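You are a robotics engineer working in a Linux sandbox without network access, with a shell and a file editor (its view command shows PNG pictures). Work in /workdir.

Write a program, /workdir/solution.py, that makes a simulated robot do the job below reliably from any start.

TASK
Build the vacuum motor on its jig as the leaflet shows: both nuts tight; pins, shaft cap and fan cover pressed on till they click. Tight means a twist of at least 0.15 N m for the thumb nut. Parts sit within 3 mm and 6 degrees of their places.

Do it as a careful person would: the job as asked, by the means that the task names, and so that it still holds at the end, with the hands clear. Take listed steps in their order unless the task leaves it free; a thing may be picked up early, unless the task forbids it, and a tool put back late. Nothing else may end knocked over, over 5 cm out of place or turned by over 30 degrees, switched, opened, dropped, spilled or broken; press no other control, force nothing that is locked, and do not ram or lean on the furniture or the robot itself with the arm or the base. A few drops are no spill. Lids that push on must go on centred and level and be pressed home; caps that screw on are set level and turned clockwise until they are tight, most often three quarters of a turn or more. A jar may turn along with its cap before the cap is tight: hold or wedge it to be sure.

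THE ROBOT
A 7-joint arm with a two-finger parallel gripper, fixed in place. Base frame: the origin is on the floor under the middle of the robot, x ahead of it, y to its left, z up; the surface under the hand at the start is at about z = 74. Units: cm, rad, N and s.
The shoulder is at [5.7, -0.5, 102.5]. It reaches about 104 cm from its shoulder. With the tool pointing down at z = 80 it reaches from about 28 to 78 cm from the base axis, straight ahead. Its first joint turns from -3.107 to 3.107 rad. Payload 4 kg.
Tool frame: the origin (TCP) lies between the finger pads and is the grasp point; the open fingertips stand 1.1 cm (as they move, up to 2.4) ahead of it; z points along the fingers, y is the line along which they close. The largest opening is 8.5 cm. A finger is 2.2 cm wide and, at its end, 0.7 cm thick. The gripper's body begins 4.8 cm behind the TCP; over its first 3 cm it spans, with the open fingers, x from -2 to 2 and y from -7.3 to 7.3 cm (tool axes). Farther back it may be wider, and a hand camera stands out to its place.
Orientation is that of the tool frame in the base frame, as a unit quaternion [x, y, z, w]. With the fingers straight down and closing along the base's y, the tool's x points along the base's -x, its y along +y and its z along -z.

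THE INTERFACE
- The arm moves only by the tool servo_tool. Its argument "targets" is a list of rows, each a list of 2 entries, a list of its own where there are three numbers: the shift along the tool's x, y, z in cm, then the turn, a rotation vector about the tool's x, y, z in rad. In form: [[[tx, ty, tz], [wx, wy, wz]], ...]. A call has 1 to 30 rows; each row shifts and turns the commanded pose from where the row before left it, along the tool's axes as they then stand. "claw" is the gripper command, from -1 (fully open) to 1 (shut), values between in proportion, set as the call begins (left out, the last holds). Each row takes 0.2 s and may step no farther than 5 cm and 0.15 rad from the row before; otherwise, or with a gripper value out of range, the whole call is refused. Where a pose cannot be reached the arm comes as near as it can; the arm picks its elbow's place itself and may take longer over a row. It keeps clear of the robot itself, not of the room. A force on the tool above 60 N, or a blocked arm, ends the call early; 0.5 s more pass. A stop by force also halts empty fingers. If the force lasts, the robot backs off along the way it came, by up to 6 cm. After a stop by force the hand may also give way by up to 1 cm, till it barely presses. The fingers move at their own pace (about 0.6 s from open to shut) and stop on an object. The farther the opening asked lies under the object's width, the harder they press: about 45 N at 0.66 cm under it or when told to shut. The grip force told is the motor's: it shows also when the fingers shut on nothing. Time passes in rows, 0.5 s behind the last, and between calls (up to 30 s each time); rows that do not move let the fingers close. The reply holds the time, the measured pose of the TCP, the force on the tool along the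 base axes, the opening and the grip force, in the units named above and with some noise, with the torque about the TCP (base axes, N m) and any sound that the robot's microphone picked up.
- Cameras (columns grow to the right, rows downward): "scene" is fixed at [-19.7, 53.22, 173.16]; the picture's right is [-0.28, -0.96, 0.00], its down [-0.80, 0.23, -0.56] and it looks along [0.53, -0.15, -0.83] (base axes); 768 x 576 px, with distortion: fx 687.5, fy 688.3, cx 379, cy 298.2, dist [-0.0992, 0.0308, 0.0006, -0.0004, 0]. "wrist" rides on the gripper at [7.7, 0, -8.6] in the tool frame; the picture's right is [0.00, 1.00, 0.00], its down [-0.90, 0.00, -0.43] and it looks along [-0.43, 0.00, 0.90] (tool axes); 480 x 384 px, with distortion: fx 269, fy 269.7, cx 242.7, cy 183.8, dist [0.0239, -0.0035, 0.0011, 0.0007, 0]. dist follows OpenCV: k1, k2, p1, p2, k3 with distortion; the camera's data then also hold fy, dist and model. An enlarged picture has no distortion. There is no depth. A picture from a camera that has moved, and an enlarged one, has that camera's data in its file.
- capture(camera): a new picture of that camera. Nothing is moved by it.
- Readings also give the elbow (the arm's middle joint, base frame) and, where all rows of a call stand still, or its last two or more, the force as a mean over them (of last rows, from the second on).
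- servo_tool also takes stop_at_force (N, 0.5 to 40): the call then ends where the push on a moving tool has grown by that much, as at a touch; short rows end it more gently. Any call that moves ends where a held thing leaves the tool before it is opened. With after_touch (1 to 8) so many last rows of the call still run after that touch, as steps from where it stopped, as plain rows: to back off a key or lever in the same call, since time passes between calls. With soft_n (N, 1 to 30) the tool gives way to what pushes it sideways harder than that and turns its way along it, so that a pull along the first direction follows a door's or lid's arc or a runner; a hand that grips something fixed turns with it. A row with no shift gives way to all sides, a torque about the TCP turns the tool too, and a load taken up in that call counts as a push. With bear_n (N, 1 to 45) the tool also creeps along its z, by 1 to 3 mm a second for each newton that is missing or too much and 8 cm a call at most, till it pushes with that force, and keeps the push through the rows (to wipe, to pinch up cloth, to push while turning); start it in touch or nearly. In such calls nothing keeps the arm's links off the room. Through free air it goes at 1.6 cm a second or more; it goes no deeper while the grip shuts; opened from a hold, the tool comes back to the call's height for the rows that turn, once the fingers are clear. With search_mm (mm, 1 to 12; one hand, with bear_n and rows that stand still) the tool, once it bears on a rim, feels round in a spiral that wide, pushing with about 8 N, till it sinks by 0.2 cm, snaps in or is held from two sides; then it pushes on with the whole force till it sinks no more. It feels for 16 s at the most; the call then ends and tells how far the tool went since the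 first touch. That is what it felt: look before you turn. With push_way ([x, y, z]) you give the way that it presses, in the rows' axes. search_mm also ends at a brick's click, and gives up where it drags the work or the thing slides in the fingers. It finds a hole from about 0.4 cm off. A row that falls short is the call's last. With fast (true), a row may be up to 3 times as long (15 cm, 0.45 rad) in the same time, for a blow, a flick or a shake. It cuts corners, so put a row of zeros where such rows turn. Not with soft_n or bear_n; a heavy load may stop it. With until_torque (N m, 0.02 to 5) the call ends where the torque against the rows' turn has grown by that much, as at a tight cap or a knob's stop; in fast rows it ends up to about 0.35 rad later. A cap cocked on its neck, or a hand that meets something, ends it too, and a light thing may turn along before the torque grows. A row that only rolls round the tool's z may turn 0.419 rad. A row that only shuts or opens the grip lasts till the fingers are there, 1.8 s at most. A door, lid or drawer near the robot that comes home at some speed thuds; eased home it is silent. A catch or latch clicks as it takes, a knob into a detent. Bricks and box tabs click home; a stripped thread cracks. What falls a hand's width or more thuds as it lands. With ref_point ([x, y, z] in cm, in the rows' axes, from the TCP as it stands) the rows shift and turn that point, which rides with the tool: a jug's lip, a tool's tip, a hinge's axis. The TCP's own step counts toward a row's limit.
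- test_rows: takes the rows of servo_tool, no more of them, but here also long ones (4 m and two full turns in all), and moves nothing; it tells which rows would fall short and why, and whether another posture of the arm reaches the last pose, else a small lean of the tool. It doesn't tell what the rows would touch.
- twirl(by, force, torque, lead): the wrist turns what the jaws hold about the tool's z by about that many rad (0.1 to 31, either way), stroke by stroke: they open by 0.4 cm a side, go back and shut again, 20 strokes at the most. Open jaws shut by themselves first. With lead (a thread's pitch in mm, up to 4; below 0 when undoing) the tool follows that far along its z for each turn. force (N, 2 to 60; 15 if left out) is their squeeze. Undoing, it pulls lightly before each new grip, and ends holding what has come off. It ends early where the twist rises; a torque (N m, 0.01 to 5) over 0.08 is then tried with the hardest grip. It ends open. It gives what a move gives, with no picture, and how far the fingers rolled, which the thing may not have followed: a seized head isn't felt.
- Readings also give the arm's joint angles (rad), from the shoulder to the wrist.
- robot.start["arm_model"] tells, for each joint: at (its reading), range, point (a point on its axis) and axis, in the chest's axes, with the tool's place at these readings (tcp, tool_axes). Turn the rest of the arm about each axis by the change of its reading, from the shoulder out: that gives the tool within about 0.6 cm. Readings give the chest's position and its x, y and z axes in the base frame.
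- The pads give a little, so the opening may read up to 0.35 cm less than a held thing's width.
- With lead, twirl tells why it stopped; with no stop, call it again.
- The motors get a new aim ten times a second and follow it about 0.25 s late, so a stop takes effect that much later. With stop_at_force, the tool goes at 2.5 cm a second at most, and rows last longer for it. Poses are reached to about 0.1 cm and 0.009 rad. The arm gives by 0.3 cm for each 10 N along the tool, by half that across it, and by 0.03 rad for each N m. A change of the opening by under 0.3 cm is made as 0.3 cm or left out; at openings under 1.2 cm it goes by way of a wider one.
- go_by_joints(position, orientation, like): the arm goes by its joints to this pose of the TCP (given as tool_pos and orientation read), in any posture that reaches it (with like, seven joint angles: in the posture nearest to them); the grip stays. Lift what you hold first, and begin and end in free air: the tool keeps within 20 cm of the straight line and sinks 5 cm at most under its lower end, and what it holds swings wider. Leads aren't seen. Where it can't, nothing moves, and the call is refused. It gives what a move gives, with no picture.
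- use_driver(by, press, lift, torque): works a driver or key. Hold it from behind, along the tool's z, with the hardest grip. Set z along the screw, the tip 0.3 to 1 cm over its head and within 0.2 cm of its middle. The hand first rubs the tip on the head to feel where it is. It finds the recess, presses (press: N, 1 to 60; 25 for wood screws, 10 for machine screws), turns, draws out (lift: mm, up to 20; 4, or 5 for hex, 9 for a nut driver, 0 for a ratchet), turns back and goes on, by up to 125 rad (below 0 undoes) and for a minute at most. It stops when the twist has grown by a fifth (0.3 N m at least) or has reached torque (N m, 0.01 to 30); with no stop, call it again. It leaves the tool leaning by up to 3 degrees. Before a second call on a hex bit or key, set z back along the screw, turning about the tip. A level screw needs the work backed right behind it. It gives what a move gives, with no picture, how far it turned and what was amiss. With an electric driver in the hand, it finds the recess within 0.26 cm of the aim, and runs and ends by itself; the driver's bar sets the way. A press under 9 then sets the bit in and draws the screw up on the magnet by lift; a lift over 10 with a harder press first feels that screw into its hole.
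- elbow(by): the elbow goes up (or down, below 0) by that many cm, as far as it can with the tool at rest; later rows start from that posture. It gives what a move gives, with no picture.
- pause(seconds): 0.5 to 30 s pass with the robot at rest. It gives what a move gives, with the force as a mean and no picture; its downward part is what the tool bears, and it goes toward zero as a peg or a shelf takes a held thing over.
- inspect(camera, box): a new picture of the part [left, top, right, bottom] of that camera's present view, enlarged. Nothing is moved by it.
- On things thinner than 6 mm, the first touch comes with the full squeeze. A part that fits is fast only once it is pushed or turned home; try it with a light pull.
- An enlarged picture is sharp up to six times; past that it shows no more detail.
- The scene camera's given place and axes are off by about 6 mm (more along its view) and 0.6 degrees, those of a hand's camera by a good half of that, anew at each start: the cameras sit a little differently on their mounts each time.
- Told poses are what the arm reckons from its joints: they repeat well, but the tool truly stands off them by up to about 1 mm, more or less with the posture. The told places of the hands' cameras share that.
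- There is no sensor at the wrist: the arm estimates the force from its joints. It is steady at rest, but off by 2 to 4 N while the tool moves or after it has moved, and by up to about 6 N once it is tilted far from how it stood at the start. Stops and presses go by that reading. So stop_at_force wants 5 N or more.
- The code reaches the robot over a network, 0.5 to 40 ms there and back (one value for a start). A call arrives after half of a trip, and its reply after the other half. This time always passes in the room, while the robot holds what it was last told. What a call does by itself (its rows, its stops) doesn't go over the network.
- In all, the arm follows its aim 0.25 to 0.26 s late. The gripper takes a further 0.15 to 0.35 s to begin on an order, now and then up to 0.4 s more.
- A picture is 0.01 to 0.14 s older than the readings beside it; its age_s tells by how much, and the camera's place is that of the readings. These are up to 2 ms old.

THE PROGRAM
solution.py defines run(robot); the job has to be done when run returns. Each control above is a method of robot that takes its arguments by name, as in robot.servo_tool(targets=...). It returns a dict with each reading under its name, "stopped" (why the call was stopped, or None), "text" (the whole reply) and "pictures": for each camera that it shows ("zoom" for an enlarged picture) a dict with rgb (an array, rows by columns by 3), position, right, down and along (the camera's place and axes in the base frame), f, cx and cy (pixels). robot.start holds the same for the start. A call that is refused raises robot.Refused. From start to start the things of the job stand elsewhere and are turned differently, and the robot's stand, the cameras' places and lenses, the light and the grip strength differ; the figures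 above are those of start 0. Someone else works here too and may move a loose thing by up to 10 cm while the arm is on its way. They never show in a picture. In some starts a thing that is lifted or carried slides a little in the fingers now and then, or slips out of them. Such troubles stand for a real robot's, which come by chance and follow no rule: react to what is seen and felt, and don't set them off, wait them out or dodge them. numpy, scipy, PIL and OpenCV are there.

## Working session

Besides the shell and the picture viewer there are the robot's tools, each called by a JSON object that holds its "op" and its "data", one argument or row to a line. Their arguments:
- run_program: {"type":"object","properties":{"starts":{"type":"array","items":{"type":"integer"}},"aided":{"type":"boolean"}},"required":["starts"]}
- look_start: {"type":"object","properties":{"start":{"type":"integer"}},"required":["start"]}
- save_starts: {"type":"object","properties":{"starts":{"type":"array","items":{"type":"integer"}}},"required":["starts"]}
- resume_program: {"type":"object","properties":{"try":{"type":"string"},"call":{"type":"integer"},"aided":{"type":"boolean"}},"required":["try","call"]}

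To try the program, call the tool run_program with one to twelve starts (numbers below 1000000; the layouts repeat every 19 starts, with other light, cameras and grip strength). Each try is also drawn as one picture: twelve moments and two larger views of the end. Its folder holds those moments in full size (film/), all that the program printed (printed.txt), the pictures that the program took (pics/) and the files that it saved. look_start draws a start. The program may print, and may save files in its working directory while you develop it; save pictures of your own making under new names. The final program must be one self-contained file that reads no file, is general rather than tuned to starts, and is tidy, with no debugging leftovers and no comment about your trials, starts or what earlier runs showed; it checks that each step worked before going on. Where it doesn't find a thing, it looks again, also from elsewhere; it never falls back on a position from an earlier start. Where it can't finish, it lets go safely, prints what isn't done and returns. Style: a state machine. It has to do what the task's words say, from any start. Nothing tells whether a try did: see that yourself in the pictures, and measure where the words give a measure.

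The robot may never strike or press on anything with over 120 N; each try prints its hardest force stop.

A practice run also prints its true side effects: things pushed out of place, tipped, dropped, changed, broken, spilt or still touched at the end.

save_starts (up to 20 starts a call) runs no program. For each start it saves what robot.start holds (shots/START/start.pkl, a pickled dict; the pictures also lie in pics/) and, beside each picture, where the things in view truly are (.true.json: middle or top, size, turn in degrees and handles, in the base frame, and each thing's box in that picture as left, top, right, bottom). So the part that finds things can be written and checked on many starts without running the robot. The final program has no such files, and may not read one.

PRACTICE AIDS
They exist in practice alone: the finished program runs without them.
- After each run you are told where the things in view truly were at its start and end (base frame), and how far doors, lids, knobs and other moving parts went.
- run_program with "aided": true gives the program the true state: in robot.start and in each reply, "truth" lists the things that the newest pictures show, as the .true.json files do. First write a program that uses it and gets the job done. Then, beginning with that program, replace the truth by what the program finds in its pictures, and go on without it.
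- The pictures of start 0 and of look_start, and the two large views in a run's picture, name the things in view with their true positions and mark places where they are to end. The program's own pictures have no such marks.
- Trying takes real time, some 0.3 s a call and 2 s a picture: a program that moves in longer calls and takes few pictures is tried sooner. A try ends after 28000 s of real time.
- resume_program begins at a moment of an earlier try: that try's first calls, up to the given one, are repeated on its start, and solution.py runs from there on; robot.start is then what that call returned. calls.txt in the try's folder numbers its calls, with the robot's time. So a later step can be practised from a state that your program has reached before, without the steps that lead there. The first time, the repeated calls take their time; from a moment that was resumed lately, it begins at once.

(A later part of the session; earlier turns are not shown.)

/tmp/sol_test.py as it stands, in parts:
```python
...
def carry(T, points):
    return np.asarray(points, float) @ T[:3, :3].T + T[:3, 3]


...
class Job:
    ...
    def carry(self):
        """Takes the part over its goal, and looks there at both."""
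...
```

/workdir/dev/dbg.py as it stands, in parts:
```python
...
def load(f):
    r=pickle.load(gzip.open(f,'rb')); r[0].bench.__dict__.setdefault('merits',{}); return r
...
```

```bash
cd /workdir && ls runs/038_start36 runs/038_start36/states | head -60; sed -n '60,68p' runs/038_start36/calls.txt | cut -c1-250; cat > /tmp/g.py <<'E'
import dbg,glob
for d in sorted(glob.glob('/workdir/runs/03[4-8]_start*')):
    out=[]
    for f in sorted(glob.glob(d+'/states/*carry.pkl'))[:4]:
        j,n,_=dbg.load(f); out.append((j.part.kind.name,j.arm.reply['grip_force'],j.arm.opening,j.arm.reply['wrist_force'][2]))
    print(d[-11:],out)
E
dev/py /tmp/g.py
```

```text
runs/038_start36:
calls.txt
film
film.png
fits
log.txt
pics
printed.txt
solution.py
states

runs/038_start36/states:
0055_choose.pkl
0057_grasp.pkl
0057_plan.pkl
0066_carry.pkl
0067_recover.pkl
0068_search.pkl
0071_choose.pkl
0073_grasp.pkl
0073_plan.pkl
0081_recover.pkl
0082_search.pkl
0085_choose.pkl
0087_grasp.pkl
0087_plan.pkl
0095_carry.pkl
0096_recover.pkl
0097_check.pkl
0102_search.pkl
0105_choose.pkl
0109_search.pkl
0149_recover.pkl
0150_choose.pkl
0150_search.pkl
0177_choose.pkl
0181_search.pkl
0218_recover.pkl
0219_choose.pkl
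0219_search.pkl
0255_choose.pkl
0259_search.pkl
0305_recover.pkl
0306_give_up.pkl
60 117.0 s servo_tool
61 117.1 s inspect
62 118.9 s servo_tool
63 120.4 s servo_tool
64 121.5 s servo_tool
65 121.5 s inspect
66 122.7 s servo_tool
67 124.5 s servo_tool
68 125.5 s servo_tool
034_start23 [('end frame', 37.7, 2.11, -2.0), ('bearing', 37.8, 2.57, -1.6), ('bearing', 38.2, 2.6, -1.5)]
034_start24 [('lock pin', 41.2, 1.17, 0.5), ('thumb nut', 40.4, 2.16, 1.2), ('end frame', 41.0, 2.11, -0.8), ('bearing', 40.9, 2.55, -0.3)]
034_start25 [('end frame', 44.0, 2.13, -1.7), ('bearing', 42.9, 2.52, -1.8), ('stator', 43.6, 5.92, -6.6), ('rotor', 44.0, 3.92, -4.1)]
034_start26 []
034_start40 [('end frame', 45.4, 2.13, -3.6), ('bearing', 45.6, 2.56, -1.4), ('stator', 45.7, 5.87, -6.7), ('rotor', 45.6, 3.91, -4.0)]
/035_start0 []
035_start19 []
036_start19 []
037_start27 [('collar', 45.0, 1.44, -0.6), ('rotor', 44.8, 0.76, -4.9), ('end frame', 44.3, 2.07, -1.9), ('bearing', 44.8, 2.56, -2.6)]
037_start28 [('lock pin', 34.6, 1.15, -1.2), ('end frame', 34.5, 2.07, -1.8), ('bearing', 34.5, 2.55, 1.0), ('stator', 34.3, 5.89, -7.9)]
037_start29 [('lock pin', 34.6, 1.16, 0.3), ('end frame', 34.0, 2.07, -0.8), ('bearing', 34.9, 2.58, -1.4), ('stator', 34.5, 5.98, -3.9)]
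037_start30 [('lock pin', 38.1, 1.15, -2.0), ('end frame', 38.1, 2.12, -0.7), ('bearing', 37.9, 2.56, -2.9), ('bearing', 38.0, 2.56, -0.2)]
037_start31 [('lock pin', 41.6, 1.15, 0.3), ('spacer', 41.9, 1.68, -1.1), ('end frame', 41.2, 2.07, -2.0), ('bearing', 41.7, 2.52, -1.8)]
038_start32 [('lock pin', 36.3, 1.15, 0.5), ('collar', 35.9, 1.47, -0.2), ('end frame', 35.8, 2.08, -0.7), ('bearing', 35.4, 2.6, 1.9)]
038_start33 [('rotor', 39.2, 3.93, -3.1), ('end frame', 38.9, 2.08, -1.3), ('bearing', 38.6, 2.6, 1.8), ('stator', 39.0, 5.88, -6.5)]
038_start34 [('collar', 47.7, 1.48, -0.5), ('rotor', 47.2, 3.96, -3.8), ('end frame', 48.1, 2.09, -0.9), ('bearing', 48.1, 2.56, -0.2)]
038_start35 [('end frame', 37.4, 2.08, -0.5), ('bearing', 38.2, 2.56, 0.6), ('stator', 37.9, 5.92, -4.6), ('rotor', 37.6, 3.96, -2.3)]
038_start36 [('end frame', 47.1, 2.08, -1.8), ('end frame', 47.1, 2.08, -2.3)]
```

```bash
cd /workdir && sed -n '36,45p;60,68p;84,93p' runs/038_start36/log.txt | cut -c1-420; sed -n '215,227p;240,250p' runs/038_start35/log.txt | cut -c1-300
```

```text
#62 servo 2 {'stop_at_force': 15} t 118.9 [17.93, 43.39, 79.18] F [-0.8, 0.9, 0.5] o 3.08 q   
#63 servo 5 {'stop_at_force': 12} t 120.4 [17.97, 43.42, 77.56] F [0.1, 0.7, 1.5] o 3.08 q   
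#64 servo 1 {'claw': 1.0} t 121.5 [18.0, 43.42, 77.67] F [-0.1, 0.6, 2.0] o 2.08 q   
FIT f0065_003 trace end frame step [-0.041 -0.055  0.    -0.     0.    -0.025] borne 0.57 [21.559 40.927 73.984] yaw 144.6 tilt 0.0
FIT f0065_004 trace end frame step [-0.01  -0.033  0.    -0.     0.     0.002] borne 0.50 [21.586 40.947 73.989] yaw 145.9 tilt 0.1
FIT f0065_005 trace end frame step [-0.018 -0.035  0.    -0.003  0.     0.002] borne 0.50 [21.598 40.952 73.994] yaw 146.0 tilt 0.2
#66 servo 2  t 122.7 [18.02, 43.42, 80.61] F [-1.4, 1.3, -1.8] o 2.08 q   
STATE carry #66 [end frame] end frame 
#67 servo 27  t 124.5 [21.67, 43.43, 85.44] F [-0.6, 1.8, -0.3] o 0.0 q [1.3, 0.6, 0.1, 1.7, -0.1, 0.8, 1.0] stopped in row 4: the held thing left the tool; the commanded pose is now the measured one {'stopped in row 4': 'the held thing left the tool; the commanded pose is now the measured one'}
SAY end frame: the end frame left the fingers
FIT f0076_007 take end frame step [-0.001 -0.052  0.002 -0.    -0.    -0.002] borne 0.67 [20.164 42.388 73.982] yaw 139.2 tilt 0.0
#77 servo 2 {'stop_at_force': 15} t 138.5 [16.87, 45.17, 79.13] F [-0.2, 0.1, 1.7] o 3.08 q   
#78 servo 5 {'stop_at_force': 12} t 140.0 [16.91, 45.24, 77.59] F [0.0, 1.2, 1.4] o 3.08 q   
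#79 servo 1 {'claw': 1.0} t 141.1 [16.9, 45.23, 77.6] F [0.2, 1.0, 1.2] o 2.08 q   
FIT f0080_008 trace end frame step [-0.04   0.019 -0.     0.     0.    -0.009] borne 0.56 [20.105 42.385 73.982] yaw 138.7 tilt 0.0
FIT f0080_009 trace end frame step [ 0.021  0.018  0.    -0.     0.     0.001] borne 0.53 [20.143 42.389 73.969] yaw 139.2 tilt 0.0
FIT f0080_010 trace end frame step [ 0.017  0.021  0.    -0.002  0.     0.001] borne 0.52 [20.152 42.395 73.972] yaw 139.2 tilt 0.1
#81 servo 2  t 142.6 [16.86, 45.32, 80.6] F [0.0, 1.0, -0.3] o 0.0 q [1.3, 0.7, 0.0, 1.8, -0.0, 0.7, 1.1] stopped in row 2: the held thing left the tool; the commanded pose is now the measured one {'stopped in row 2': 'the held thing left the tool; the commanded pose is now the measured one'}
SAY end frame: the end frame left the fingers
#91 servo 2 {'stop_at_force': 15} t 157.0 [16.42, 45.73, 79.17] F [-0.1, 1.1, 2.2] o 3.08 q   
#92 servo 5 {'stop_at_force': 12} t 158.6 [16.43, 45.76, 77.62] F [-0.9, 0.0, 0.9] o 3.08 q   
#93 servo 1 {'claw': 1.0} t 159.7 [16.43, 45.77, 77.63] F [-0.4, -0.3, 2.1] o 2.08 q   
FIT f0094_013 trace end frame step [-0.015  0.02  -0.001  0.     0.     0.009] borne 0.53 [19.775 42.889 73.984] yaw 140.2 tilt 0.0
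FIT f0094_014 trace end frame step [ 0.014 -0.014  0.    -0.     0.     0.001] borne 0.53 [19.769 42.864 73.975] yaw 139.6 tilt 0.0
FIT f0094_015 trace end frame step [ 0.012 -0.013  0.    -0.004  0.     0.002] borne 0.56 [19.782 42.875 73.977] yaw 139.7 tilt 0.2
#95 servo 2  t 160.9 [16.47, 45.73, 80.62] F [-0.6, 1.6, -2.3] o 2.08 q   
STATE carry #95 [end frame] end frame 
#96 servo 26  t 167.0 [49.26, 31.86, 82.4] F [-0.5, 0.7, 0.1] o 0.0 q [1.1, 0.9, 0.8, 1.5, -0.7, 1.1, -0.9] stopped in row 26: the held thing left the tool; the commanded pose is now the measured one {'stopped in row 26': 'the held thing left the tool; the commanded pose is now the measured one'}
SAY end frame: the end frame left the fingers
#170 servo 1 {'claw': -0.16} t 319.9 [79.13, -8.48, 90.49] F [-0.9, 0.9, 1.1] o 4.96 q   
#171 servo 6  t 321.8 [88.34, -9.4, 81.14] F [-1.7, 0.3, 0.4] o 4.96 q   
FIT f0172_049 take rotor step [ 0.023  0.004  0.001  0.    -0.     0.001] borne 0.50 [95.293 -9.281 75.954] yaw 1.6 tilt 90.0
#173 servo 2 {'stop_at_force': 15} t 323.6 [88.33, -9.55, 78.68] F [-1.4, -0.7, 0.1] o 4.96 q   
#174 servo 5 {'stop_at_force': 12} t 325.1 [88.33, -9.54, 77.09] F [-1.7, -1.0, 1.9] o 4.96 q   
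#175 servo 1 {'claw': 1.0} t 326.7 [88.32, -9.53, 77.09] F [-2.3, 0.8, 0.5] o 3.96 q   
FIT f0176_050 trace rotor step [ 0.007 -0.02   0.001  0.    -0.     0.001] borne 0.46 [95.299 -9.295 75.955] yaw 1.7 tilt 90.0
FIT f0176_051 trace rotor step [ 0.005  0.018 -0.001  0.     0.    -0.   ] borne 0.47 [95.298 -9.294 75.954] yaw 51.4 tilt 90.0
FIT f0176_052 trace rotor step [ 0.004  0.018 -0.001  0.     0.    -0.001] borne 0.46 [95.297 -9.294 75.954] yaw 84.1 tilt 90.0
#177 servo 2  t 328.0 [88.39, -9.56, 80.33] F [-1.1, 0.3, -2.3] o 3.96 q   
STATE carry #177 [rotor] rotor 
#178 servo 25  t 329.8 [87.51, -9.08, 91.31] F [0.1, 0.4, 1.3] o 0.0 q [-0.2, 1.0, -0.1, 0.7, 0.0, 0.9, 0.2] stopped in row 4: the held thing left the tool; the commanded pose is now the measured one {'stopped in row 4': 'the held thing left the tool; the commanded pose is now the measured one'}
SAY rotor: the rotor left the fingers
#185 servo 1 {'claw': -0.16} t 337.4 [79.96, -8.9, 90.55] F [-1.7, 0.2, 0.8] o 4.96 q   
#186 servo 6  t 339.3 [89.14, -10.02, 81.18] F [-1.3, -0.4, 1.4] o 4.96 q   
FIT f0187_054 take rotor step [ 0.023  0.032  0.     0.    -0.    -0.001] borne 0.50 [96.1   -9.572 75.953] yaw 3.1 tilt 90.0
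#188 servo 2 {'stop_at_force': 15} t 341.1 [89.18, -10.01, 78.7] F [0.4, 1.1, 1.4] o 4.96 q   
#189 servo 5 {'stop_at_force': 12} t 342.7 [89.24, -10.02, 77.22] F [-1.3, -0.9, 0.9] o 4.96 q   
#190 servo 1 {'claw': 1.0} t 344.5 [89.23, -10.02, 77.22] F [-1.0, -0.7, 0.9] o 4.0 q   
FIT f0191_055 trace rotor step [ 0.002 -0.041  0.001  0.    -0.    -0.001] borne 0.44 [96.102 -9.63  75.954] yaw 3.2 tilt 90.0
FIT f0191_056 trace rotor step [-0.001  0.039 -0.001  0.     0.     0.001] borne 0.43 [96.103 -9.628 75.956] yaw -14.6 tilt 90.0
FIT f0191_057 trace rotor step [-0.001  0.039 -0.001  0.     0.     0.001] borne 0.42 [96.102 -9.628 75.956] yaw 24.5 tilt 90.0
#192 servo 2  t 346.0 [89.18, -9.97, 80.19] F [-2.1, 0.3, -0.7] o 2.88 q [-0.2, 1.2, -0.1, 0.7, -0.0, 0.7, 0.3] stopped in row 2: the held thing left the tool; the commanded pose is now the measured one {'stopped in row 2': 'the held thing left the tool; the commanded pose is now the measured one'}
SAY rotor: the rotor left the fingers
```

```bash
cd /workdir/dev && cat m4_vision.py m5_finder.py
```

```text
from m3_parts import *


# ---------------------------------------------------------------- pictures and how a shape is fitted to them

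def ramp(value, low, high):
    return np.clip((value - low) / (high - low), 0.0, 1.0)


def eye_of(data):
    axes = Rotation.from_matrix(np.column_stack([data["right"], data["down"], data["along"]])).as_matrix()
    return pose(data["position"], axes)


class Picture:
    """An undistorted picture with the pose of its camera (x right, y down, z along the view).

    hand is the gripper as it stood at that moment, for it may hide things.
    """

    def __init__(self, data, eye, hand=None):
        self.rgb, self.f = data["rgb"], data["f"]
        self.centre = np.array([data["cx"], data["cy"]])
        self.size = np.array(self.rgb.shape[1::-1])
        self.eye, self.hand = eye, hand
        self.tone = cv2.GaussianBlur(np.log(self.rgb.astype(np.float32) + 25), (0, 0), 0.8)
        self.grains = {}

    def project(self, points):
        seen = (points - self.eye[:3, 3]) @ self.eye[:3, :3]
        return self.centre + self.f * seen[..., :2] / np.maximum(seen[..., 2:], 0.5)

    def inside(self, pixels, margin=2):
        near = np.abs(pixels - (self.size - 1) / 2) <= (self.size - 1) / 2 - margin
        return near[..., 0] & near[..., 1]

    def scale(self, point):
        """Pixels to the cm at that point."""
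        return self.f / max((point - self.eye[:3, 3]) @ self.eye[:3, 2], 0.5)

    def read(self, layer, pixels, outside=0.0):
        """The layer's values at the pixels."""
        index = np.rint(pixels).astype(np.int32)
        values = layer[np.clip(index[..., 1], 0, self.size[1] - 1), np.clip(index[..., 0], 0, self.size[0] - 1)]
        return np.where(self.inside(pixels, 0), values, np.float32(outside))

    def normals(self, points, directions):
        along = self.project(points + 0.01 * directions) - self.project(points)
        along /= np.maximum(np.linalg.norm(along, axis=-1, keepdims=True), 1e-9)
        return along[..., ::-1] * [1, -1]

    def grain(self, blur):
        """Edges as complex numbers: the size tells how clear one is, the angle is twice that of its normal."""
        blur = 1.5 ** round(np.log(max(blur, 0.7)) / np.log(1.5))
        if blur not in self.grains:
            self.grains = dict(list(self.grains.items())[-2:])
            tone = cv2.GaussianBlur(self.tone, (0, 0), blur)
            slope = (cv2.Sobel(tone, -1, 1, 0) + 1j * cv2.Sobel(tone, -1, 0, 1)) * (np.hypot(blur, 1.0) / 8)
            field = (slope ** 2).sum(2)
            self.grains[blur] = (field / (np.abs(field) + 0.09 ** 2)).astype(np.complex64)
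        return self.grains[blur]

    def agreement(self, pixels, normals, blur):
        """How well edges with these normals lie at the pixels, from -1 to 1."""
        return (self.read(self.grain(blur), pixels) * (normals[..., 0] - 1j * normals[..., 1]) ** 2).real

    @cached_property
    def colours(self):
        """How much each pixel is of each named colour, from 0 to 1."""
        red, green, blue = np.moveaxis(np.log(cv2.GaussianBlur(self.rgb.astype(np.float32), (0, 0), 0.8) + 10), 2, 0)
        warm, cold, light = red - green, blue - green, np.maximum(np.maximum(red, green), blue)
        shades = {"mat": ramp(-warm, 0.14, 0.28) * ramp(-cold, 0.0, 0.1),
                  "red": ramp(warm, 0.25, 0.5) * ramp(warm + 2 * cold, -0.2, 0.2),
                  "blue": ramp(cold, 0.15, 0.35) * ramp(-warm, 0.15, 0.35),
                  "dark": ramp(np.percentile(light, 70) - light, 0.5, 1.1)}
        shades["warm"] = ramp(warm - cold, 0.25, 0.6) * (1 - shades["red"])
        shades["dim"] = 1 - np.max([shades[name] for name in ("mat", "red", "blue", "warm")], axis=0)
        shades["pale"] = shades["dim"] * (1 - shades["dark"])
        shades["hole"] = np.maximum(shades["mat"], shades["dark"])
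        return {name: shade.astype(np.float16) for name, shade in shades.items()}

    def edge_offsets(self, pixels, normals, reach):
        """How far along each normal the likeliest edge lies within reach (pixels), and how clear it is (0 to 1)."""
        count = int(np.ceil(reach)) + 2
        steps = np.arange(-count, count + 1.0)
        spots = pixels[:, None] + steps[:, None] * normals[:, None]
        side = normals[:, None, ::-1] * [1, -1]
        profile = sum(cv2.remap(self.tone, (spots + k * side).astype(np.float32), None, cv2.INTER_LINEAR,
                                borderMode=cv2.BORDER_REPLICATE) for k in (-1.5, 0.0, 1.5)) / 3
        slope = np.linalg.norm(profile[:, 2:] - profile[:, :-2], axis=2) / 2
        before, here, after = slope[:, :-2], slope[:, 1:-1], slope[:, 2:]
        clear = np.where((here >= before) & (here > after), here ** 2 / (here ** 2 + 0.045 ** 2), 0.0)
        best = np.argmax(clear * here ** 0.3 * np.exp(-(steps[2:-2] / reach) ** 2), axis=1)
        pick = np.arange(len(pixels)), best
        fine = 0.5 * (before[pick] - after[pick]) / np.minimum(before[pick] - 2 * here[pick] + after[pick], -1e-9)
        return steps[2:-2][best] + np.clip(fine, -0.5, 0.5), clear[pick]


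def in_sight(points, eye, things):
    """Which points none of the things hides from eye."""
    way = eye - points
    length = np.linalg.norm(way, axis=1)[:, None]
    steps = np.cumsum(np.clip(0.03 * 1.2 ** np.arange(64), 0.0, np.linspace(0.25, 0.5, 64))) + 0.09
    rays = points[:, None] + (np.minimum(steps, length - 4.0) / length)[..., None] * way[:, None]
    hidden = np.zeros(rays.shape[:2], bool)
    for thing in things:
        near = np.linalg.norm(rays - thing.middle, axis=2) < thing.kind.radius
        if near.any():
            hidden[near] |= thing.distance(rays[near]) < -0.035
    return ~hidden.any(1)


def shown_edges(thing, picture, others=()):
    """The edge samples of the thing, in its own frame, that the picture should show."""
    eye = picture.eye[:3, 3]
    edges = thing.kind.outline(carry(inverse(thing.pose), eye))
    rays = edges[:, :3] - carry(inverse(thing.pose), eye)
    edges = edges[np.abs((rays * edges[:, 3:]).sum(1)) < 0.97 * np.linalg.norm(rays, axis=1)]
    edges = edges[picture.inside(picture.project(carry(thing.pose, edges[:, :3])), 3)]
    screens = [thing] + [other for other in list(others) + [picture.hand] if other not in (None, thing)]
    return edges[in_sight(carry(thing.pose, edges[:, :3]), eye, screens)]


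def misfits(picture, place, edges, reach):
    """For edge samples at that place: the points, how far the picture's edges lie off them (cm), how that changes
    as a point moves, and how clear the edges are. reach is in cm."""
    points = carry(place, edges[:, :3])
    if not len(points):
        return points, np.zeros(0), points, np.zeros(0)
    pixels, normals = picture.project(points), picture.normals(points, edges[:, 3:] @ place[:3, :3].T)
    scale = picture.scale(points.mean(0))
    offsets, clear = picture.edge_offsets(pixels, normals, np.clip(reach * scale, 1.5, 30))
    depth = (points - picture.eye[:3, 3]) @ picture.eye[:3, 2]
    slopes = np.column_stack([picture.f * normals, -((pixels - picture.centre) * normals).sum(1)])
    slopes = slopes @ picture.eye[:3, :3].T / (depth[:, None] * scale)
    return points, offsets / scale, slopes, clear * picture.inside(pixels)


def trust(picture, point, offsets, clear, reach):
    """Weights for misfits, which fall off as they grow beyond what reach allows."""
    return clear / (1 + (offsets / max(reach / 2.5, 0.7 / picture.scale(point))) ** 2) ** 2


def seek(thing, views, spread, about):
    """The step, drawn within the spread, that lays the thing's edges best on those of the pictures."""
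    dice, best, width = np.random.default_rng(0), np.zeros(6), np.array(spread, float)
    size = max(np.max(width[:3]), np.max(width[3:]) * thing.kind.radius * 0.6)
    while size > 0.08:
        steps = np.vstack([best, best + dice.normal(size=(700, 6)) * width])
        scores = -0.006 * ((steps / spread) ** 2).sum(1)
        turns = Rotation.from_rotvec(steps[:, 3:]).as_matrix()
        for picture, edges in views:
            edges = edges[::1 + len(edges) // 120]
            points = carry(thing.pose, edges[:, :3])
            moved = np.einsum("kij,nj->kni", turns, carry(inverse(about), points)) + steps[:, None, :3]
            normals = picture.normals(points, edges[:, 3:] @ thing.pose[:3, :3].T)
            blur = min(0.2 * size, 0.15 * thing.kind.radius) * picture.scale(thing.middle)
            scores += picture.agreement(picture.project(carry(about, moved)), normals, blur).mean(1) / len(views)
        best, width, size = steps[np.argmax(scores)], width * 0.45, size * 0.45
    return best


def fit(thing, pictures, spread, others=(), about=None):
    """Fits the thing to the pictures. Gives its pose and the share of its edges that the pictures bear out.

    spread tells how far it may be off: shifts along and turns round the axes of the pose about, which is the
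    thing's middle with the base's axes unless it is given.
    """
    spread = np.maximum(spread, 1e-4)
    about = pose(thing.middle) if about is None else about

    def views_at(place):
        views = [(picture, shown_edges(Thing(thing.kind, place), picture, screens)) for picture in pictures]
        return [view for view in views if len(view[1]) >= 12]

    def place_of(step):
        return about @ nudge(step) @ inverse(about) @ thing.pose

    screens = [other for other in others if other is not thing]
    views = views_at(thing.pose)
    if not views:
        return thing.pose, 0.0
    step = seek(thing, views, spread, about)
    views = views_at(place_of(step))
    for reach in (0.2, 0.15, 0.12, 0.09, 0.07, 0.06):
        matrix, pull = np.diag(spread ** -2.0), -step / spread ** 2
        for picture, edges in views:
            points, offsets, slopes, clear = misfits(picture, place_of(step), edges, reach)
            slopes = slopes @ about[:3, :3]
            rows = np.hstack([slopes, np.cross(carry(inverse(about), points) - step[:3], slopes)])
            noise = 0.05 + 1.0 / picture.scale(thing.middle)
            weighted = rows.T * trust(picture, thing.middle, offsets, clear, reach) / noise ** 2
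            matrix, pull = matrix + weighted @ rows, pull + weighted @ offsets
        step = step + np.linalg.solve(matrix, pull)
    return place_of(step), support(place_of(step), views)


def support(place, views):
    """The share of the edges in the views that lie on clear edges of the pictures."""
    shares = []
    for picture, edges in views:
        points = carry(place, edges[:, :3])
        normals = picture.normals(points, edges[:, 3:] @ place[:3, :3].T)
        shares.append(picture.agreement(picture.project(points), normals, 0.025 * picture.scale(points.mean(0))))
    shares = np.concatenate(shares + [[0.0]])
    return float(shares.sum() / max(len(shares), 40))


def traced(thing, picture, others):
    """The thing's kind with its edges moved onto those that the picture shows."""
    kind, edges = copy(thing.kind), shown_edges(thing, picture, others)
    points, offsets, slopes, clear = misfits(picture, thing.pose, edges, 0.06)
    edges[:, :3] = carry(inverse(thing.pose), points + slopes * (offsets / (slopes ** 2).sum(1))[:, None])
    kind.edges, kind.barrels = edges[clear > 0.4], []
    return kind


def fit_mount(thing, pictures, others, pivot):
    """Fits a level thing together with how the camera leans about the pivot, a point in the camera's axes.
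    Gives the thing's pose and that lean."""
    eyes, step = [picture.eye for picture in pictures], np.zeros(8)
    spread = np.array([2.0, 2.0, 1.0, 0.002, 0.002, 0.1, 0.005, 0.005])
    about, place = pose(thing.middle), thing.pose
    for slack, reach in ((0.5, 0.1), (0.1, 0.1), (0.0, 0.1), (0.0, 0.08), (0.0, 0.06), (0.0, 0.06)):
        matrix, pull = np.diag(spread ** -2.0), -step / spread ** 2
        for picture in pictures:
            seen = Thing(thing.kind, place)
            if slack:
                seen.pose, _ = fit(seen, [picture], slack * np.array([1, 1, 0.5, 0.02, 0.02, 0.06]), others=())
            edges = shown_edges(seen, picture, [other for other in others if other is not thing])
            points, offsets, slopes, clear = misfits(picture, seen.pose, edges, reach)
            weights = trust(picture, thing.middle, offsets, clear, reach) / 0.06 ** 2
            offsets = offsets + (slopes * (points - carry(place, edges[:, :3]))).sum(1)
            leaning = np.cross(slopes @ picture.eye[:3, :3], carry(inverse(picture.eye), points) - pivot)
            rows = np.hstack([slopes, np.cross(points - about[:3, 3], slopes), leaning[:, :2]])
            matrix, pull = matrix + rows.T * weights @ rows, pull + rows.T * weights @ offsets
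        step = step + np.linalg.solve(matrix, pull)
        place = about @ nudge(step[:6]) @ inverse(about) @ thing.pose
        lean = pose(pivot, turn([*step[6:], 0.0])) @ pose(-pivot)
        for picture, eye in zip(pictures, eyes):
            picture.eye = eye @ lean
    return place, lean
from m4_vision import *


# ---------------------------------------------------------------- finding things

class Likeness:
    """What a thing looks like from above in one of its rests: spots of each colour, spots beside it, and edges."""

    def __init__(self, kind, rest):
        self.kind, self.rest = kind, rest
        self.cell = np.clip(kind.radius / 22, 0.07, 0.3)
        span = np.arange(-kind.radius - 1, kind.radius + 1, self.cell)
        heights = np.arange(carry(rest, kind.skin)[:, 2].max() + 0.005, 0, -0.07)
        grid = np.stack(np.meshgrid(span, span, heights, indexing="ij"), -1)
        own = carry(inverse(rest), grid)
        shapes = kind.paint + kind.solids
        within = np.stack([shape.distance(own) <= 0.03 for shape in shapes], -1)
        covered, first = within.any((2, 3)), within.any(3).argmax(2)
        rows, columns = np.indices(first.shape)
        tops = grid[rows, columns, first]
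        names = np.array([shape.colour or "" for shape in shapes])[within[rows, columns, first].argmax(2)]
        self.spots = {}
        for name in sorted(set(names[covered]) - {""}):
            depth = ndimage.distance_transform_edt(covered & (names == name))
            if depth.max() * self.cell >= 0.2:
                self.spots[name] = thinned(tops[depth >= min(0.6 * depth.max(), 0.5 / self.cell)], 20)
        gap, nearest = ndimage.distance_transform_edt(~covered, return_indices=True)
        beside = np.dstack([tops[..., :2], tops[nearest[0], nearest[1], 2] * 0.7])
        self.beside = thinned(beside[np.abs(gap * self.cell - 0.6) < self.cell], 24)
        eye = np.array([0.01, 0.0, 500.0])
        edges = kind.outline(carry(inverse(rest), eye))
        edges = thinned(edges[in_sight(carry(rest, edges[:, :3]), eye, [Thing(kind, rest)])], 60)
        self.edges = placed(rest, edges)
        self.edges = self.edges[np.abs(self.edges[:, 5]) < 0.7]
        self.pace = np.clip(kind.radius / 9, 0.2, 0.7)
        self.period = kind.period if abs(rest[2, 2]) > 0.99 else 2 * np.pi
        count = int(self.period * min(kind.radius / self.pace / 1.6, 5))
        self.yaws = np.linspace(0, self.period, max(count, 1), endpoint=False)

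    def colouring(self, picture, places, beside=True):
        """How well the picture's colours suit the thing at each of the places (poses of the floor under it)."""
        def share(name, spots):
            points = np.einsum("kij,nj->kni", places[:, :3, :3], spots) + places[:, None, :3, 3]
            return picture.read(picture.colours[name], picture.project(points), 0.6).mean(1)

        shares = [share(name, spots) + 0.05 for name, spots in self.spots.items()]
        return np.prod(shares, axis=0) ** (1 / len(shares)) * (ramp(share("mat", self.beside), 0.1, 0.6) if beside else 1)

    def scan(self, picture, floor, shelf):
        """The likeliest places in one picture, with their scores: on the mat, or on top of the thing shelf."""
        rays = (np.array([(0, 0), (1, 0), (0, 1), (1, 1)]) * picture.size - picture.centre) / picture.f
        rays = np.column_stack([rays, np.ones(4)]) @ picture.eye[:3, :3].T
        seen = picture.eye[:3, 3] + rays * ((floor - picture.eye[2, 3]) / np.minimum(rays[:, 2], -0.4))[:, None]
        seen, beside = (shelf.skin, False) if shelf else (seen, True)
        xs, ys = (np.arange(seen[:, k].min(), seen[:, k].max(), self.pace) for k in (0, 1))
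        grid = np.stack(np.meshgrid(xs, ys, [floor]), -1).reshape(-1, 3)
        grid = grid[picture.inside(picture.project(grid + Z * self.edges[:, 2].mean()), 6)]
        grid = grid[shelf.distance(grid) < 0.1] if shelf else grid
        for name, spots in self.spots.items():
            grid = grid[self.has_near(picture, name, grid, spots)]
        if not len(grid):
            return []
        best = []
        for yaw in self.yaws:
            places = np.tile(spin(Z, yaw), (len(grid), 1, 1))
            places[:, :3, 3] = grid
            scores = self.colouring(picture, places, beside)
            places, scores = places[scores > 0.25], scores[scores > 0.25]
            if len(places):
                points = carry(spin(Z, yaw), self.edges[:, :3]) + places[:, None, :3, 3]
                normals = picture.normals(points[len(points) // 2], carry(spin(Z, yaw), self.edges[:, 3:]))
                blur = 0.5 * self.pace * picture.scale(grid.mean(0))
                pixels = picture.project(points)
                shown = np.maximum(picture.inside(pixels).mean(1), 0.4)
                scores = scores * picture.agreement(pixels, normals, blur).mean(1) / shown ** 0.6
                best += [(scores[k], places[k]) for k in np.argsort(-scores)[:25] if scores[k] > 0.06]
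        return best

    def has_near(self, picture, name, grid, spots):
        """Whether that colour shows near enough to each grid point for the thing to be there."""
        size = 2 * int(np.linalg.norm(spots[:, :2], axis=1).min() * picture.scale(grid.mean(0)) + 2) + 1 if len(grid) else 1
        layer = cv2.dilate(picture.colours[name].astype(np.float32), np.ones((min(size, 201),) * 2, np.uint8))
        return picture.read(layer, picture.project(grid + Z * spots[:, 2].mean())) > 0.3


def thinned(rows, count):
    return rows[np.unique(np.linspace(0, len(rows) - 1, count).astype(int))] if len(rows) else rows


@lru_cache(None)
def likeness_of(kind, index):
    return Likeness(kind, kind.rests[index])


def sightings(kind, pictures, floor, others=(), rests=(0,), shelf=None, most=10):
    """Where the pictures seem to show a thing of that kind, best first, as pairs of a score and a thing."""
    guesses = [(score, place, likeness_of(kind, index)) for index in rests for picture in pictures
               for score, place in likeness_of(kind, index).scan(picture, floor, shelf)]
    tried, found = [], []
    for _, place, likeness in sorted(guesses, key=lambda guess: -guess[0]):
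        thing = Thing(kind, place @ likeness.rest)
        if len(tried) == most:
            break
        turns = [abs(wrap(heading(place[:3, 0]) - heading(old[:3, 0]), likeness.period or 0.1))
                 for old, same in tried if same is likeness and apart(place, old) < 0.5 * kind.radius]
        if len(turns) > 1 or (turns and turns[0] < 0.4):
            continue
        if any(overlap(thing, other) for other in others):
            continue
        tried.append((place, likeness))
        shots = best_shots(thing, pictures)
        yaw = 0.15 * (len(likeness.yaws) > 1)
        thing.pose, borne = fit(thing, shots, (0.4, 0.4, 0.03, 0, 0, yaw), others)
        under = (thing.pose @ inverse(likeness.rest))[None]
        found.append((borne * max(likeness.colouring(shot, under, not shelf)[0] for shot in shots), thing))
    return sorted(found, key=lambda pair: -pair[0])


def overlap(one, other):
    """Whether two things would stand in each other, so that one of them can't be there."""
    if np.linalg.norm(one.middle - other.middle) > one.kind.radius + other.kind.radius:
        return False
    small, large = sorted((one, other), key=lambda thing: thing.kind.radius)
    return np.mean(large.distance(small.skin) < 0.05) > 0.3 or np.linalg.norm(one.middle - other.middle) < 1.0


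def best_shots(thing, pictures):
    """The one or two pictures that show the most of the thing, and from most nearly above."""
    def merit(picture):
        way = picture.eye[:3, 3] - thing.middle
        return picture.inside(picture.project(thing.skin)).mean() + 0.3 * unit(way)[2]

    ranked = sorted(pictures, key=merit, reverse=True)
    return [picture for picture in ranked[:2] if merit(picture) > merit(ranked[0]) - 0.15]
```

```bash
cd /workdir/dev && cat m3_parts.py
```

```text
from m2_shapes import *


# ---------------------------------------------------------------- the things on the bench

UPRIGHT, LYING, INVERTED = np.eye(4), spin(Y, np.pi / 2), spin(Y, np.pi)


class Kind:
    """A thing's shape, with its origin on its axis at its foot as the leaflet shows it.

    solids: what it is made of. paint: colour patches on it. edges: what a picture shows of it.
    barrels: its cylinders whose straight outlines show. period: the turn about z after which it looks the same
    (0 for a round thing). rests: the ways in which it may lie, the usual one first.
    """

    def __init__(self, name, solids, edges, paint=(), barrels=(), period=0.0, rests=(UPRIGHT,)):
        self.name, self.solids, self.paint, self.period = name, list(solids), list(paint), period
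        self.edges = np.vstack(edges)
        self.barrels = [self.solids[k] for k in barrels]
        self.skin = np.vstack([solid.skin() for solid in self.solids])
        self.middle = (self.skin.min(0) + self.skin.max(0)) / 2
        self.radius = np.linalg.norm(self.skin - self.middle, axis=1).max()
        self.height = self.skin[:, 2].max()
        self.rests = [self.settled(rest) for rest in rests]

    def settled(self, rest):
        """The rest's pose over a floor at z = 0, with the thing's middle above the origin."""
        x, y, _ = carry(rest, self.middle)
        return shift(-x, -y, -carry(rest, self.skin)[:, 2].min()) @ rest

    def outline(self, eye):
        return np.vstack([self.edges] + [flanks(barrel, eye) for barrel in self.barrels])


class Thing:
    """One thing of a kind, where it was last seen or put."""

    def __init__(self, kind, place):
        self.kind, self.pose = kind, place

    @property
    def middle(self):
        return carry(self.pose, self.kind.middle)

    @property
    def skin(self):
        return carry(self.pose, self.kind.skin)

    def distance(self, points):
        return distance_to(self.kind.solids, carry(inverse(self.pose), points))


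class Assembly:
    """Things that move as one, taken as a kind whose own frame is the base frame."""

    def __init__(self, things):
        self.solids = list(things)
        self.skin = np.vstack([thing.skin for thing in things])
        self.middle = (self.skin.min(0) + self.skin.max(0)) / 2
        self.radius = np.linalg.norm(self.skin - self.middle, axis=1).max()

    def outline(self, eye):
        return np.vstack([placed(thing.pose, thing.kind.outline(carry(inverse(thing.pose), eye)))
                          for thing in self.solids])


def hole(radius, z, at=(0.0, 0.0)):
    return Round(radius, z - 0.1, z + 0.01, "dark", at=at)


PLATE_TOP = 1.5
JIG_PIN = np.array([3.1, -2.9])
ROD = np.array([0.0, 3.5])
PIN_HOLE = np.array([4.7, 0.0])
SCREWS = [(a * 7.8, b * 5.3) for a in (-1, 1) for b in (-1, 1)]
VENTS = [4.7 * level(a)[:2] for a in np.radians([-45, -15, 15, 45])]
SOCKET = np.array([4.71, 0.0])
PIN_RESTS = [(-5.6, 0.0), (-1.2, 0.0)]
SIDES = (-1, 1)

JIG = Kind(
    "jig",
    [Box((-9, 9), (-6.5, 6.5), (0, PLATE_TOP), "pale", 0.6)]
    + [Round(0.28, PLATE_TOP, 2.7, at=s * JIG_PIN) for s in SIDES],
    [rectangle((-8.98, 8.98), (-6.48, 6.48), 1.44, 1.0)] + [circle(0.2, PLATE_TOP, at, 12) for at in SCREWS],
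    barrels=(1, 2), period=np.pi)

STAND = Kind(
    "stand",
    [Box((-7, 7), (-2.2, 2.2), (0, 3.15), "dim", 0.3), Box((-8, 8), (-2.2, 2.2), (0, 0.3), None, 0.3)],
    [rectangle((-7, 7), (-2.19, 2.19), 3.15, 0.4), circle(1.25, 3.13, SOCKET, 40),
     *[circle(0.22, 3.05, at, 14) for at in PIN_RESTS], *[circle(0.32, 3.15, at, 14) for at in PIN_RESTS]],
    paint=[hole(1.2, 3.15, SOCKET)], period=2 * np.pi)

LEAFLET = Kind(
    "leaflet",
    [Box((-21.1, 21.1), (0, 30), (-0.2, 0), "pale")],
    [rectangle((-21.1, 21.1), (0, 30), 0)] + [line((-20, y, 0), (20, y, 0)) for y in (0.8, 9.5, 18.3, 27.0)],
    period=2 * np.pi)
LEAFLET_TILT = spin(X, np.radians(60))

FRAME = Kind(
    "end frame",
    [Round(0.24, 5.2, 11.6, at=s * ROD) for s in SIDES] + [Round(0.5, 0.6, 5.2, at=s * ROD) for s in SIDES]
    + [Box((s * 2.2, s * 5.5), (-1.04, 1.04), (0, 4.16), "dim") for s in SIDES]
    + [Box((-5.68, 5.68), (-4.58, 4.58), (0, 0.6), "dim", 2.9), Round(1.75, 0, 1.52, "dim", bore=1.32)],
    [both_ways([line((-2.7, 4.58, 0.6), (2.7, 4.58, 0.6), 12), circle(0.313, 0.6, JIG_PIN),
                circle(2.95, 0.6, (2.7, 1.6), 10, (0.1, 1.6)), circle(2.95, 0.6, (-2.7, 1.6), 10, (1.7, 3.2)),
                circle(0.675, 0.6, (2.9, 2.7)), rectangle((2.21, 5.51), (-1.04, 1.04), 4.16),
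                circle(0.23, 4.16, PIN_HOLE, 12), circle(0.5, 5.2, ROD, 12), circle(0.145, 11.7, ROD, 8)]),
     circle(1.757, 1.52), circle(1.327, 1.52)],
    barrels=(0, 1, 2, 3), period=np.pi)

BEARING = Kind(
    "bearing",
    [Round(1.235, 0, 0.8, "pale", bore=0.41)],
    [circle(radius, z, count=32) for radius, z in ((1.075, 0.81), (0.656, 0.81), (0.417, 0.72), (1.235, 0.76))],
    paint=[Round(1.075, -0.01, 0.81, "red", bore=0.656), Round(0.4, 0.1, 0.7, "dark")])

STATOR = Kind(
    "stator",
    [Box((-2.9, 2.9), (-4.15, 4.15), (0.8, 3.76), "dim", 1.7), Round(2.9, 0, 4.6, bore=2.2, at=(0, 0))],
    [both_ways([line((2.9, -2.3, 3.77), (2.9, 2.3, 3.77), 14), line((-1, 4.15, 3.77), (1, 4.15, 3.77), 8),
                circle(1.7, 3.77, (1.2, 2.45), 8, (0.2, 1.4)), circle(1.7, 3.77, (-1.2, 2.45), 8, (1.75, 2.95)),
                circle(0.286, 3.73, ROD), circle(2.15, 3.73, count=10, arc=(-0.4, 0.4))])],
    paint=[Round(2.1, 3.7, 3.8, "dark")]
    + [Round(0.35, 4.0, 4.62, "warm", at=s * 2.58 * level(a)[:2]) for s in SIDES for a in np.linspace(0.8, 2.34, 9)],
    period=np.pi)

ROTOR = Kind(
    "rotor",
    [Round(0.4, 0, 1.18, "pale"), Round(1.19, 1.38, 3.33, "warm"), Round(1.98, 4.55, 7.5, "dim"),
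     Round(0.6, 8.9, 9.55, "pale"), Round(0.4, 9.55, 13.8, "pale"), Round(0.6, 1.18, 1.38),
     Round(1.1, 3.33, 4.55, "warm", top_radius=1.75), Round(1.8, 7.5, 8.6, "warm", top_radius=1.5),
     Round(1.5, 8.6, 8.9, top_radius=0.7)],
    [circle(0.36, 0, count=14), circle(1.19, 1.42), circle(1.19, 3.33), circle(1.98, 4.55), circle(1.98, 7.5),
     circle(0.6, 9.55, count=14), circle(0.36, 13.83, count=14)],
    barrels=(0, 1, 2, 3, 4), rests=(LYING,))

HOLDER = Kind(
    "brush holder",
    [Box((-2.7, 0.93), (-0.7, 0.7), (0, 1.4), "warm"), Box((0.93, 2.39), (-1, 1), (0, 1.37), "dark", 0.15),
     Box((-3.41, -2.7), (-0.5, 0.5), (0.2, 1.2), "dim")],
    [rectangle((-2.7, 0.935), (-0.7, 0.7), 1.41, 0.1), rectangle((0.935, 2.39), (-0.995, 0.995), 1.37, 0.2),
     rectangle((-3.41, -2.7), (-0.5, 0.5), 1.2, 0.1), circle(0.267, 1.38)],
    paint=[hole(0.3, 1.4)], period=2 * np.pi)

PIN = Kind(
    "lock pin",
    [Round(0.585, 1.5, 2.59, "red"), Round(0.197, 0.15, 1.5, "red"), Round(0.05, 0, 0.15, "red", top_radius=0.197)],
    [circle(0.585, 1.5), circle(0.585, 2.52), circle(0.52, 2.59), circle(0.08, 0, count=8)],
    barrels=(0, 1), rests=(LYING,))

BRACKET = Kind(
    "fan bracket",
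    [Round(6.39, 1.59, 1.78, "dim"), Round(5.91, 1.78, 2.08, "dim", bore=0.69),
     Round(1.77, 2.08, 2.94, "dim", bore=1.32), Box((-2.9, 2.9), (-4.2, 4.2), (0, 1.59), None, 1.7)],
    [circle(6.395, 1.78), circle(1.773, 2.95), circle(1.322, 2.9), circle(0.69, 2.3),
     both_ways([circle(0.272, 2.09, ROD, 14)] + [circle(0.371, 2.09, at, 12) for at in VENTS])],
    paint=[hole(0.65, 2.3)] + [Round(0.37, 2.0, 2.1, "hole", at=s * at) for s in SIDES for at in VENTS],
    period=np.pi)

NUT = Kind(
    "thumb nut",
    [Round(1.07, 0.8, 1.65, "warm", bore=0.27), Round(0.61, 0, 0.8, "warm", bore=0.27)],
    [circle(1.072, 1.64, count=32), circle(0.273, 1.64), circle(0.613, 0)],
    paint=[Round(0.27, 0.05, 1.6, "dark")], barrels=(0, 1))

SPACER = Kind(
    "spacer",
    [Round(0.85, 0, 0.95, "warm", bore=0.42)],
    [circle(0.85, 0.94, count=32), circle(0.425, 0.93), circle(0.85, 0.05)],
    paint=[Round(0.42, 0.1, 0.9, "dark")], barrels=(0,))

IMPELLER = Kind(
    "impeller",
    [Round(5.49, 0, 1.0, "pale", bore=1.53), Round(1.78, 1.0, 2.11, bore=1.53), Round(1.53, 0, 0.25, bore=0.42)],
    [circle(5.49, 1.01), circle(1.533, 2.11, count=40), circle(1.78, 2.11), circle(0.42, 0.22)],
    paint=[hole(0.42, 0.25)])

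COLLAR = Kind(
    "collar",
    [Round(0.74, 0.17, 0.87, "pale", bore=0.42), Round(1.19, 0, 0.17, "pale", bore=0.42)],
    [circle(1.194, 0.16, count=32), circle(0.428, 0.86), circle(0.73, 0.86)],
    paint=[Round(0.42, 0.1, 0.8, "dark")], barrels=(0,))

CAP = Kind(
    "shaft cap",
    [Round(0.7, 0, 1.8, "warm"), Round(0.7, 1.8, 2.0, "warm", top_radius=0.51)],
    [circle(0.698, 0), circle(0.42, 0), circle(0.51, 2.0), circle(0.698, 1.8)],
    barrels=(0,), rests=(LYING, UPRIGHT))

COVER = Kind(
    "fan cover",
    [Round(6.3, 0, 3.45, bore=2.0), Round(6.15, 3.45, 4.25, "pale", bore=2.0, top_radius=2.3),
     Round(2.17, 4.2, 5.47, bore=1.98)],
    [circle(6.25, 3.5), circle(1.983, 5.5, count=48), circle(2.17, 5.45)],
    paint=[hole(1.6, 5.0)])

SEAL = Kind(
    "inlet seal",
    [Round(2.89, 0.05, 0.92, "blue", bore=2.24)],
    [circle(2.894, 0.9), circle(2.242, 0.9), circle(2.894, 0.12), circle(2.242, 0.12)])
```

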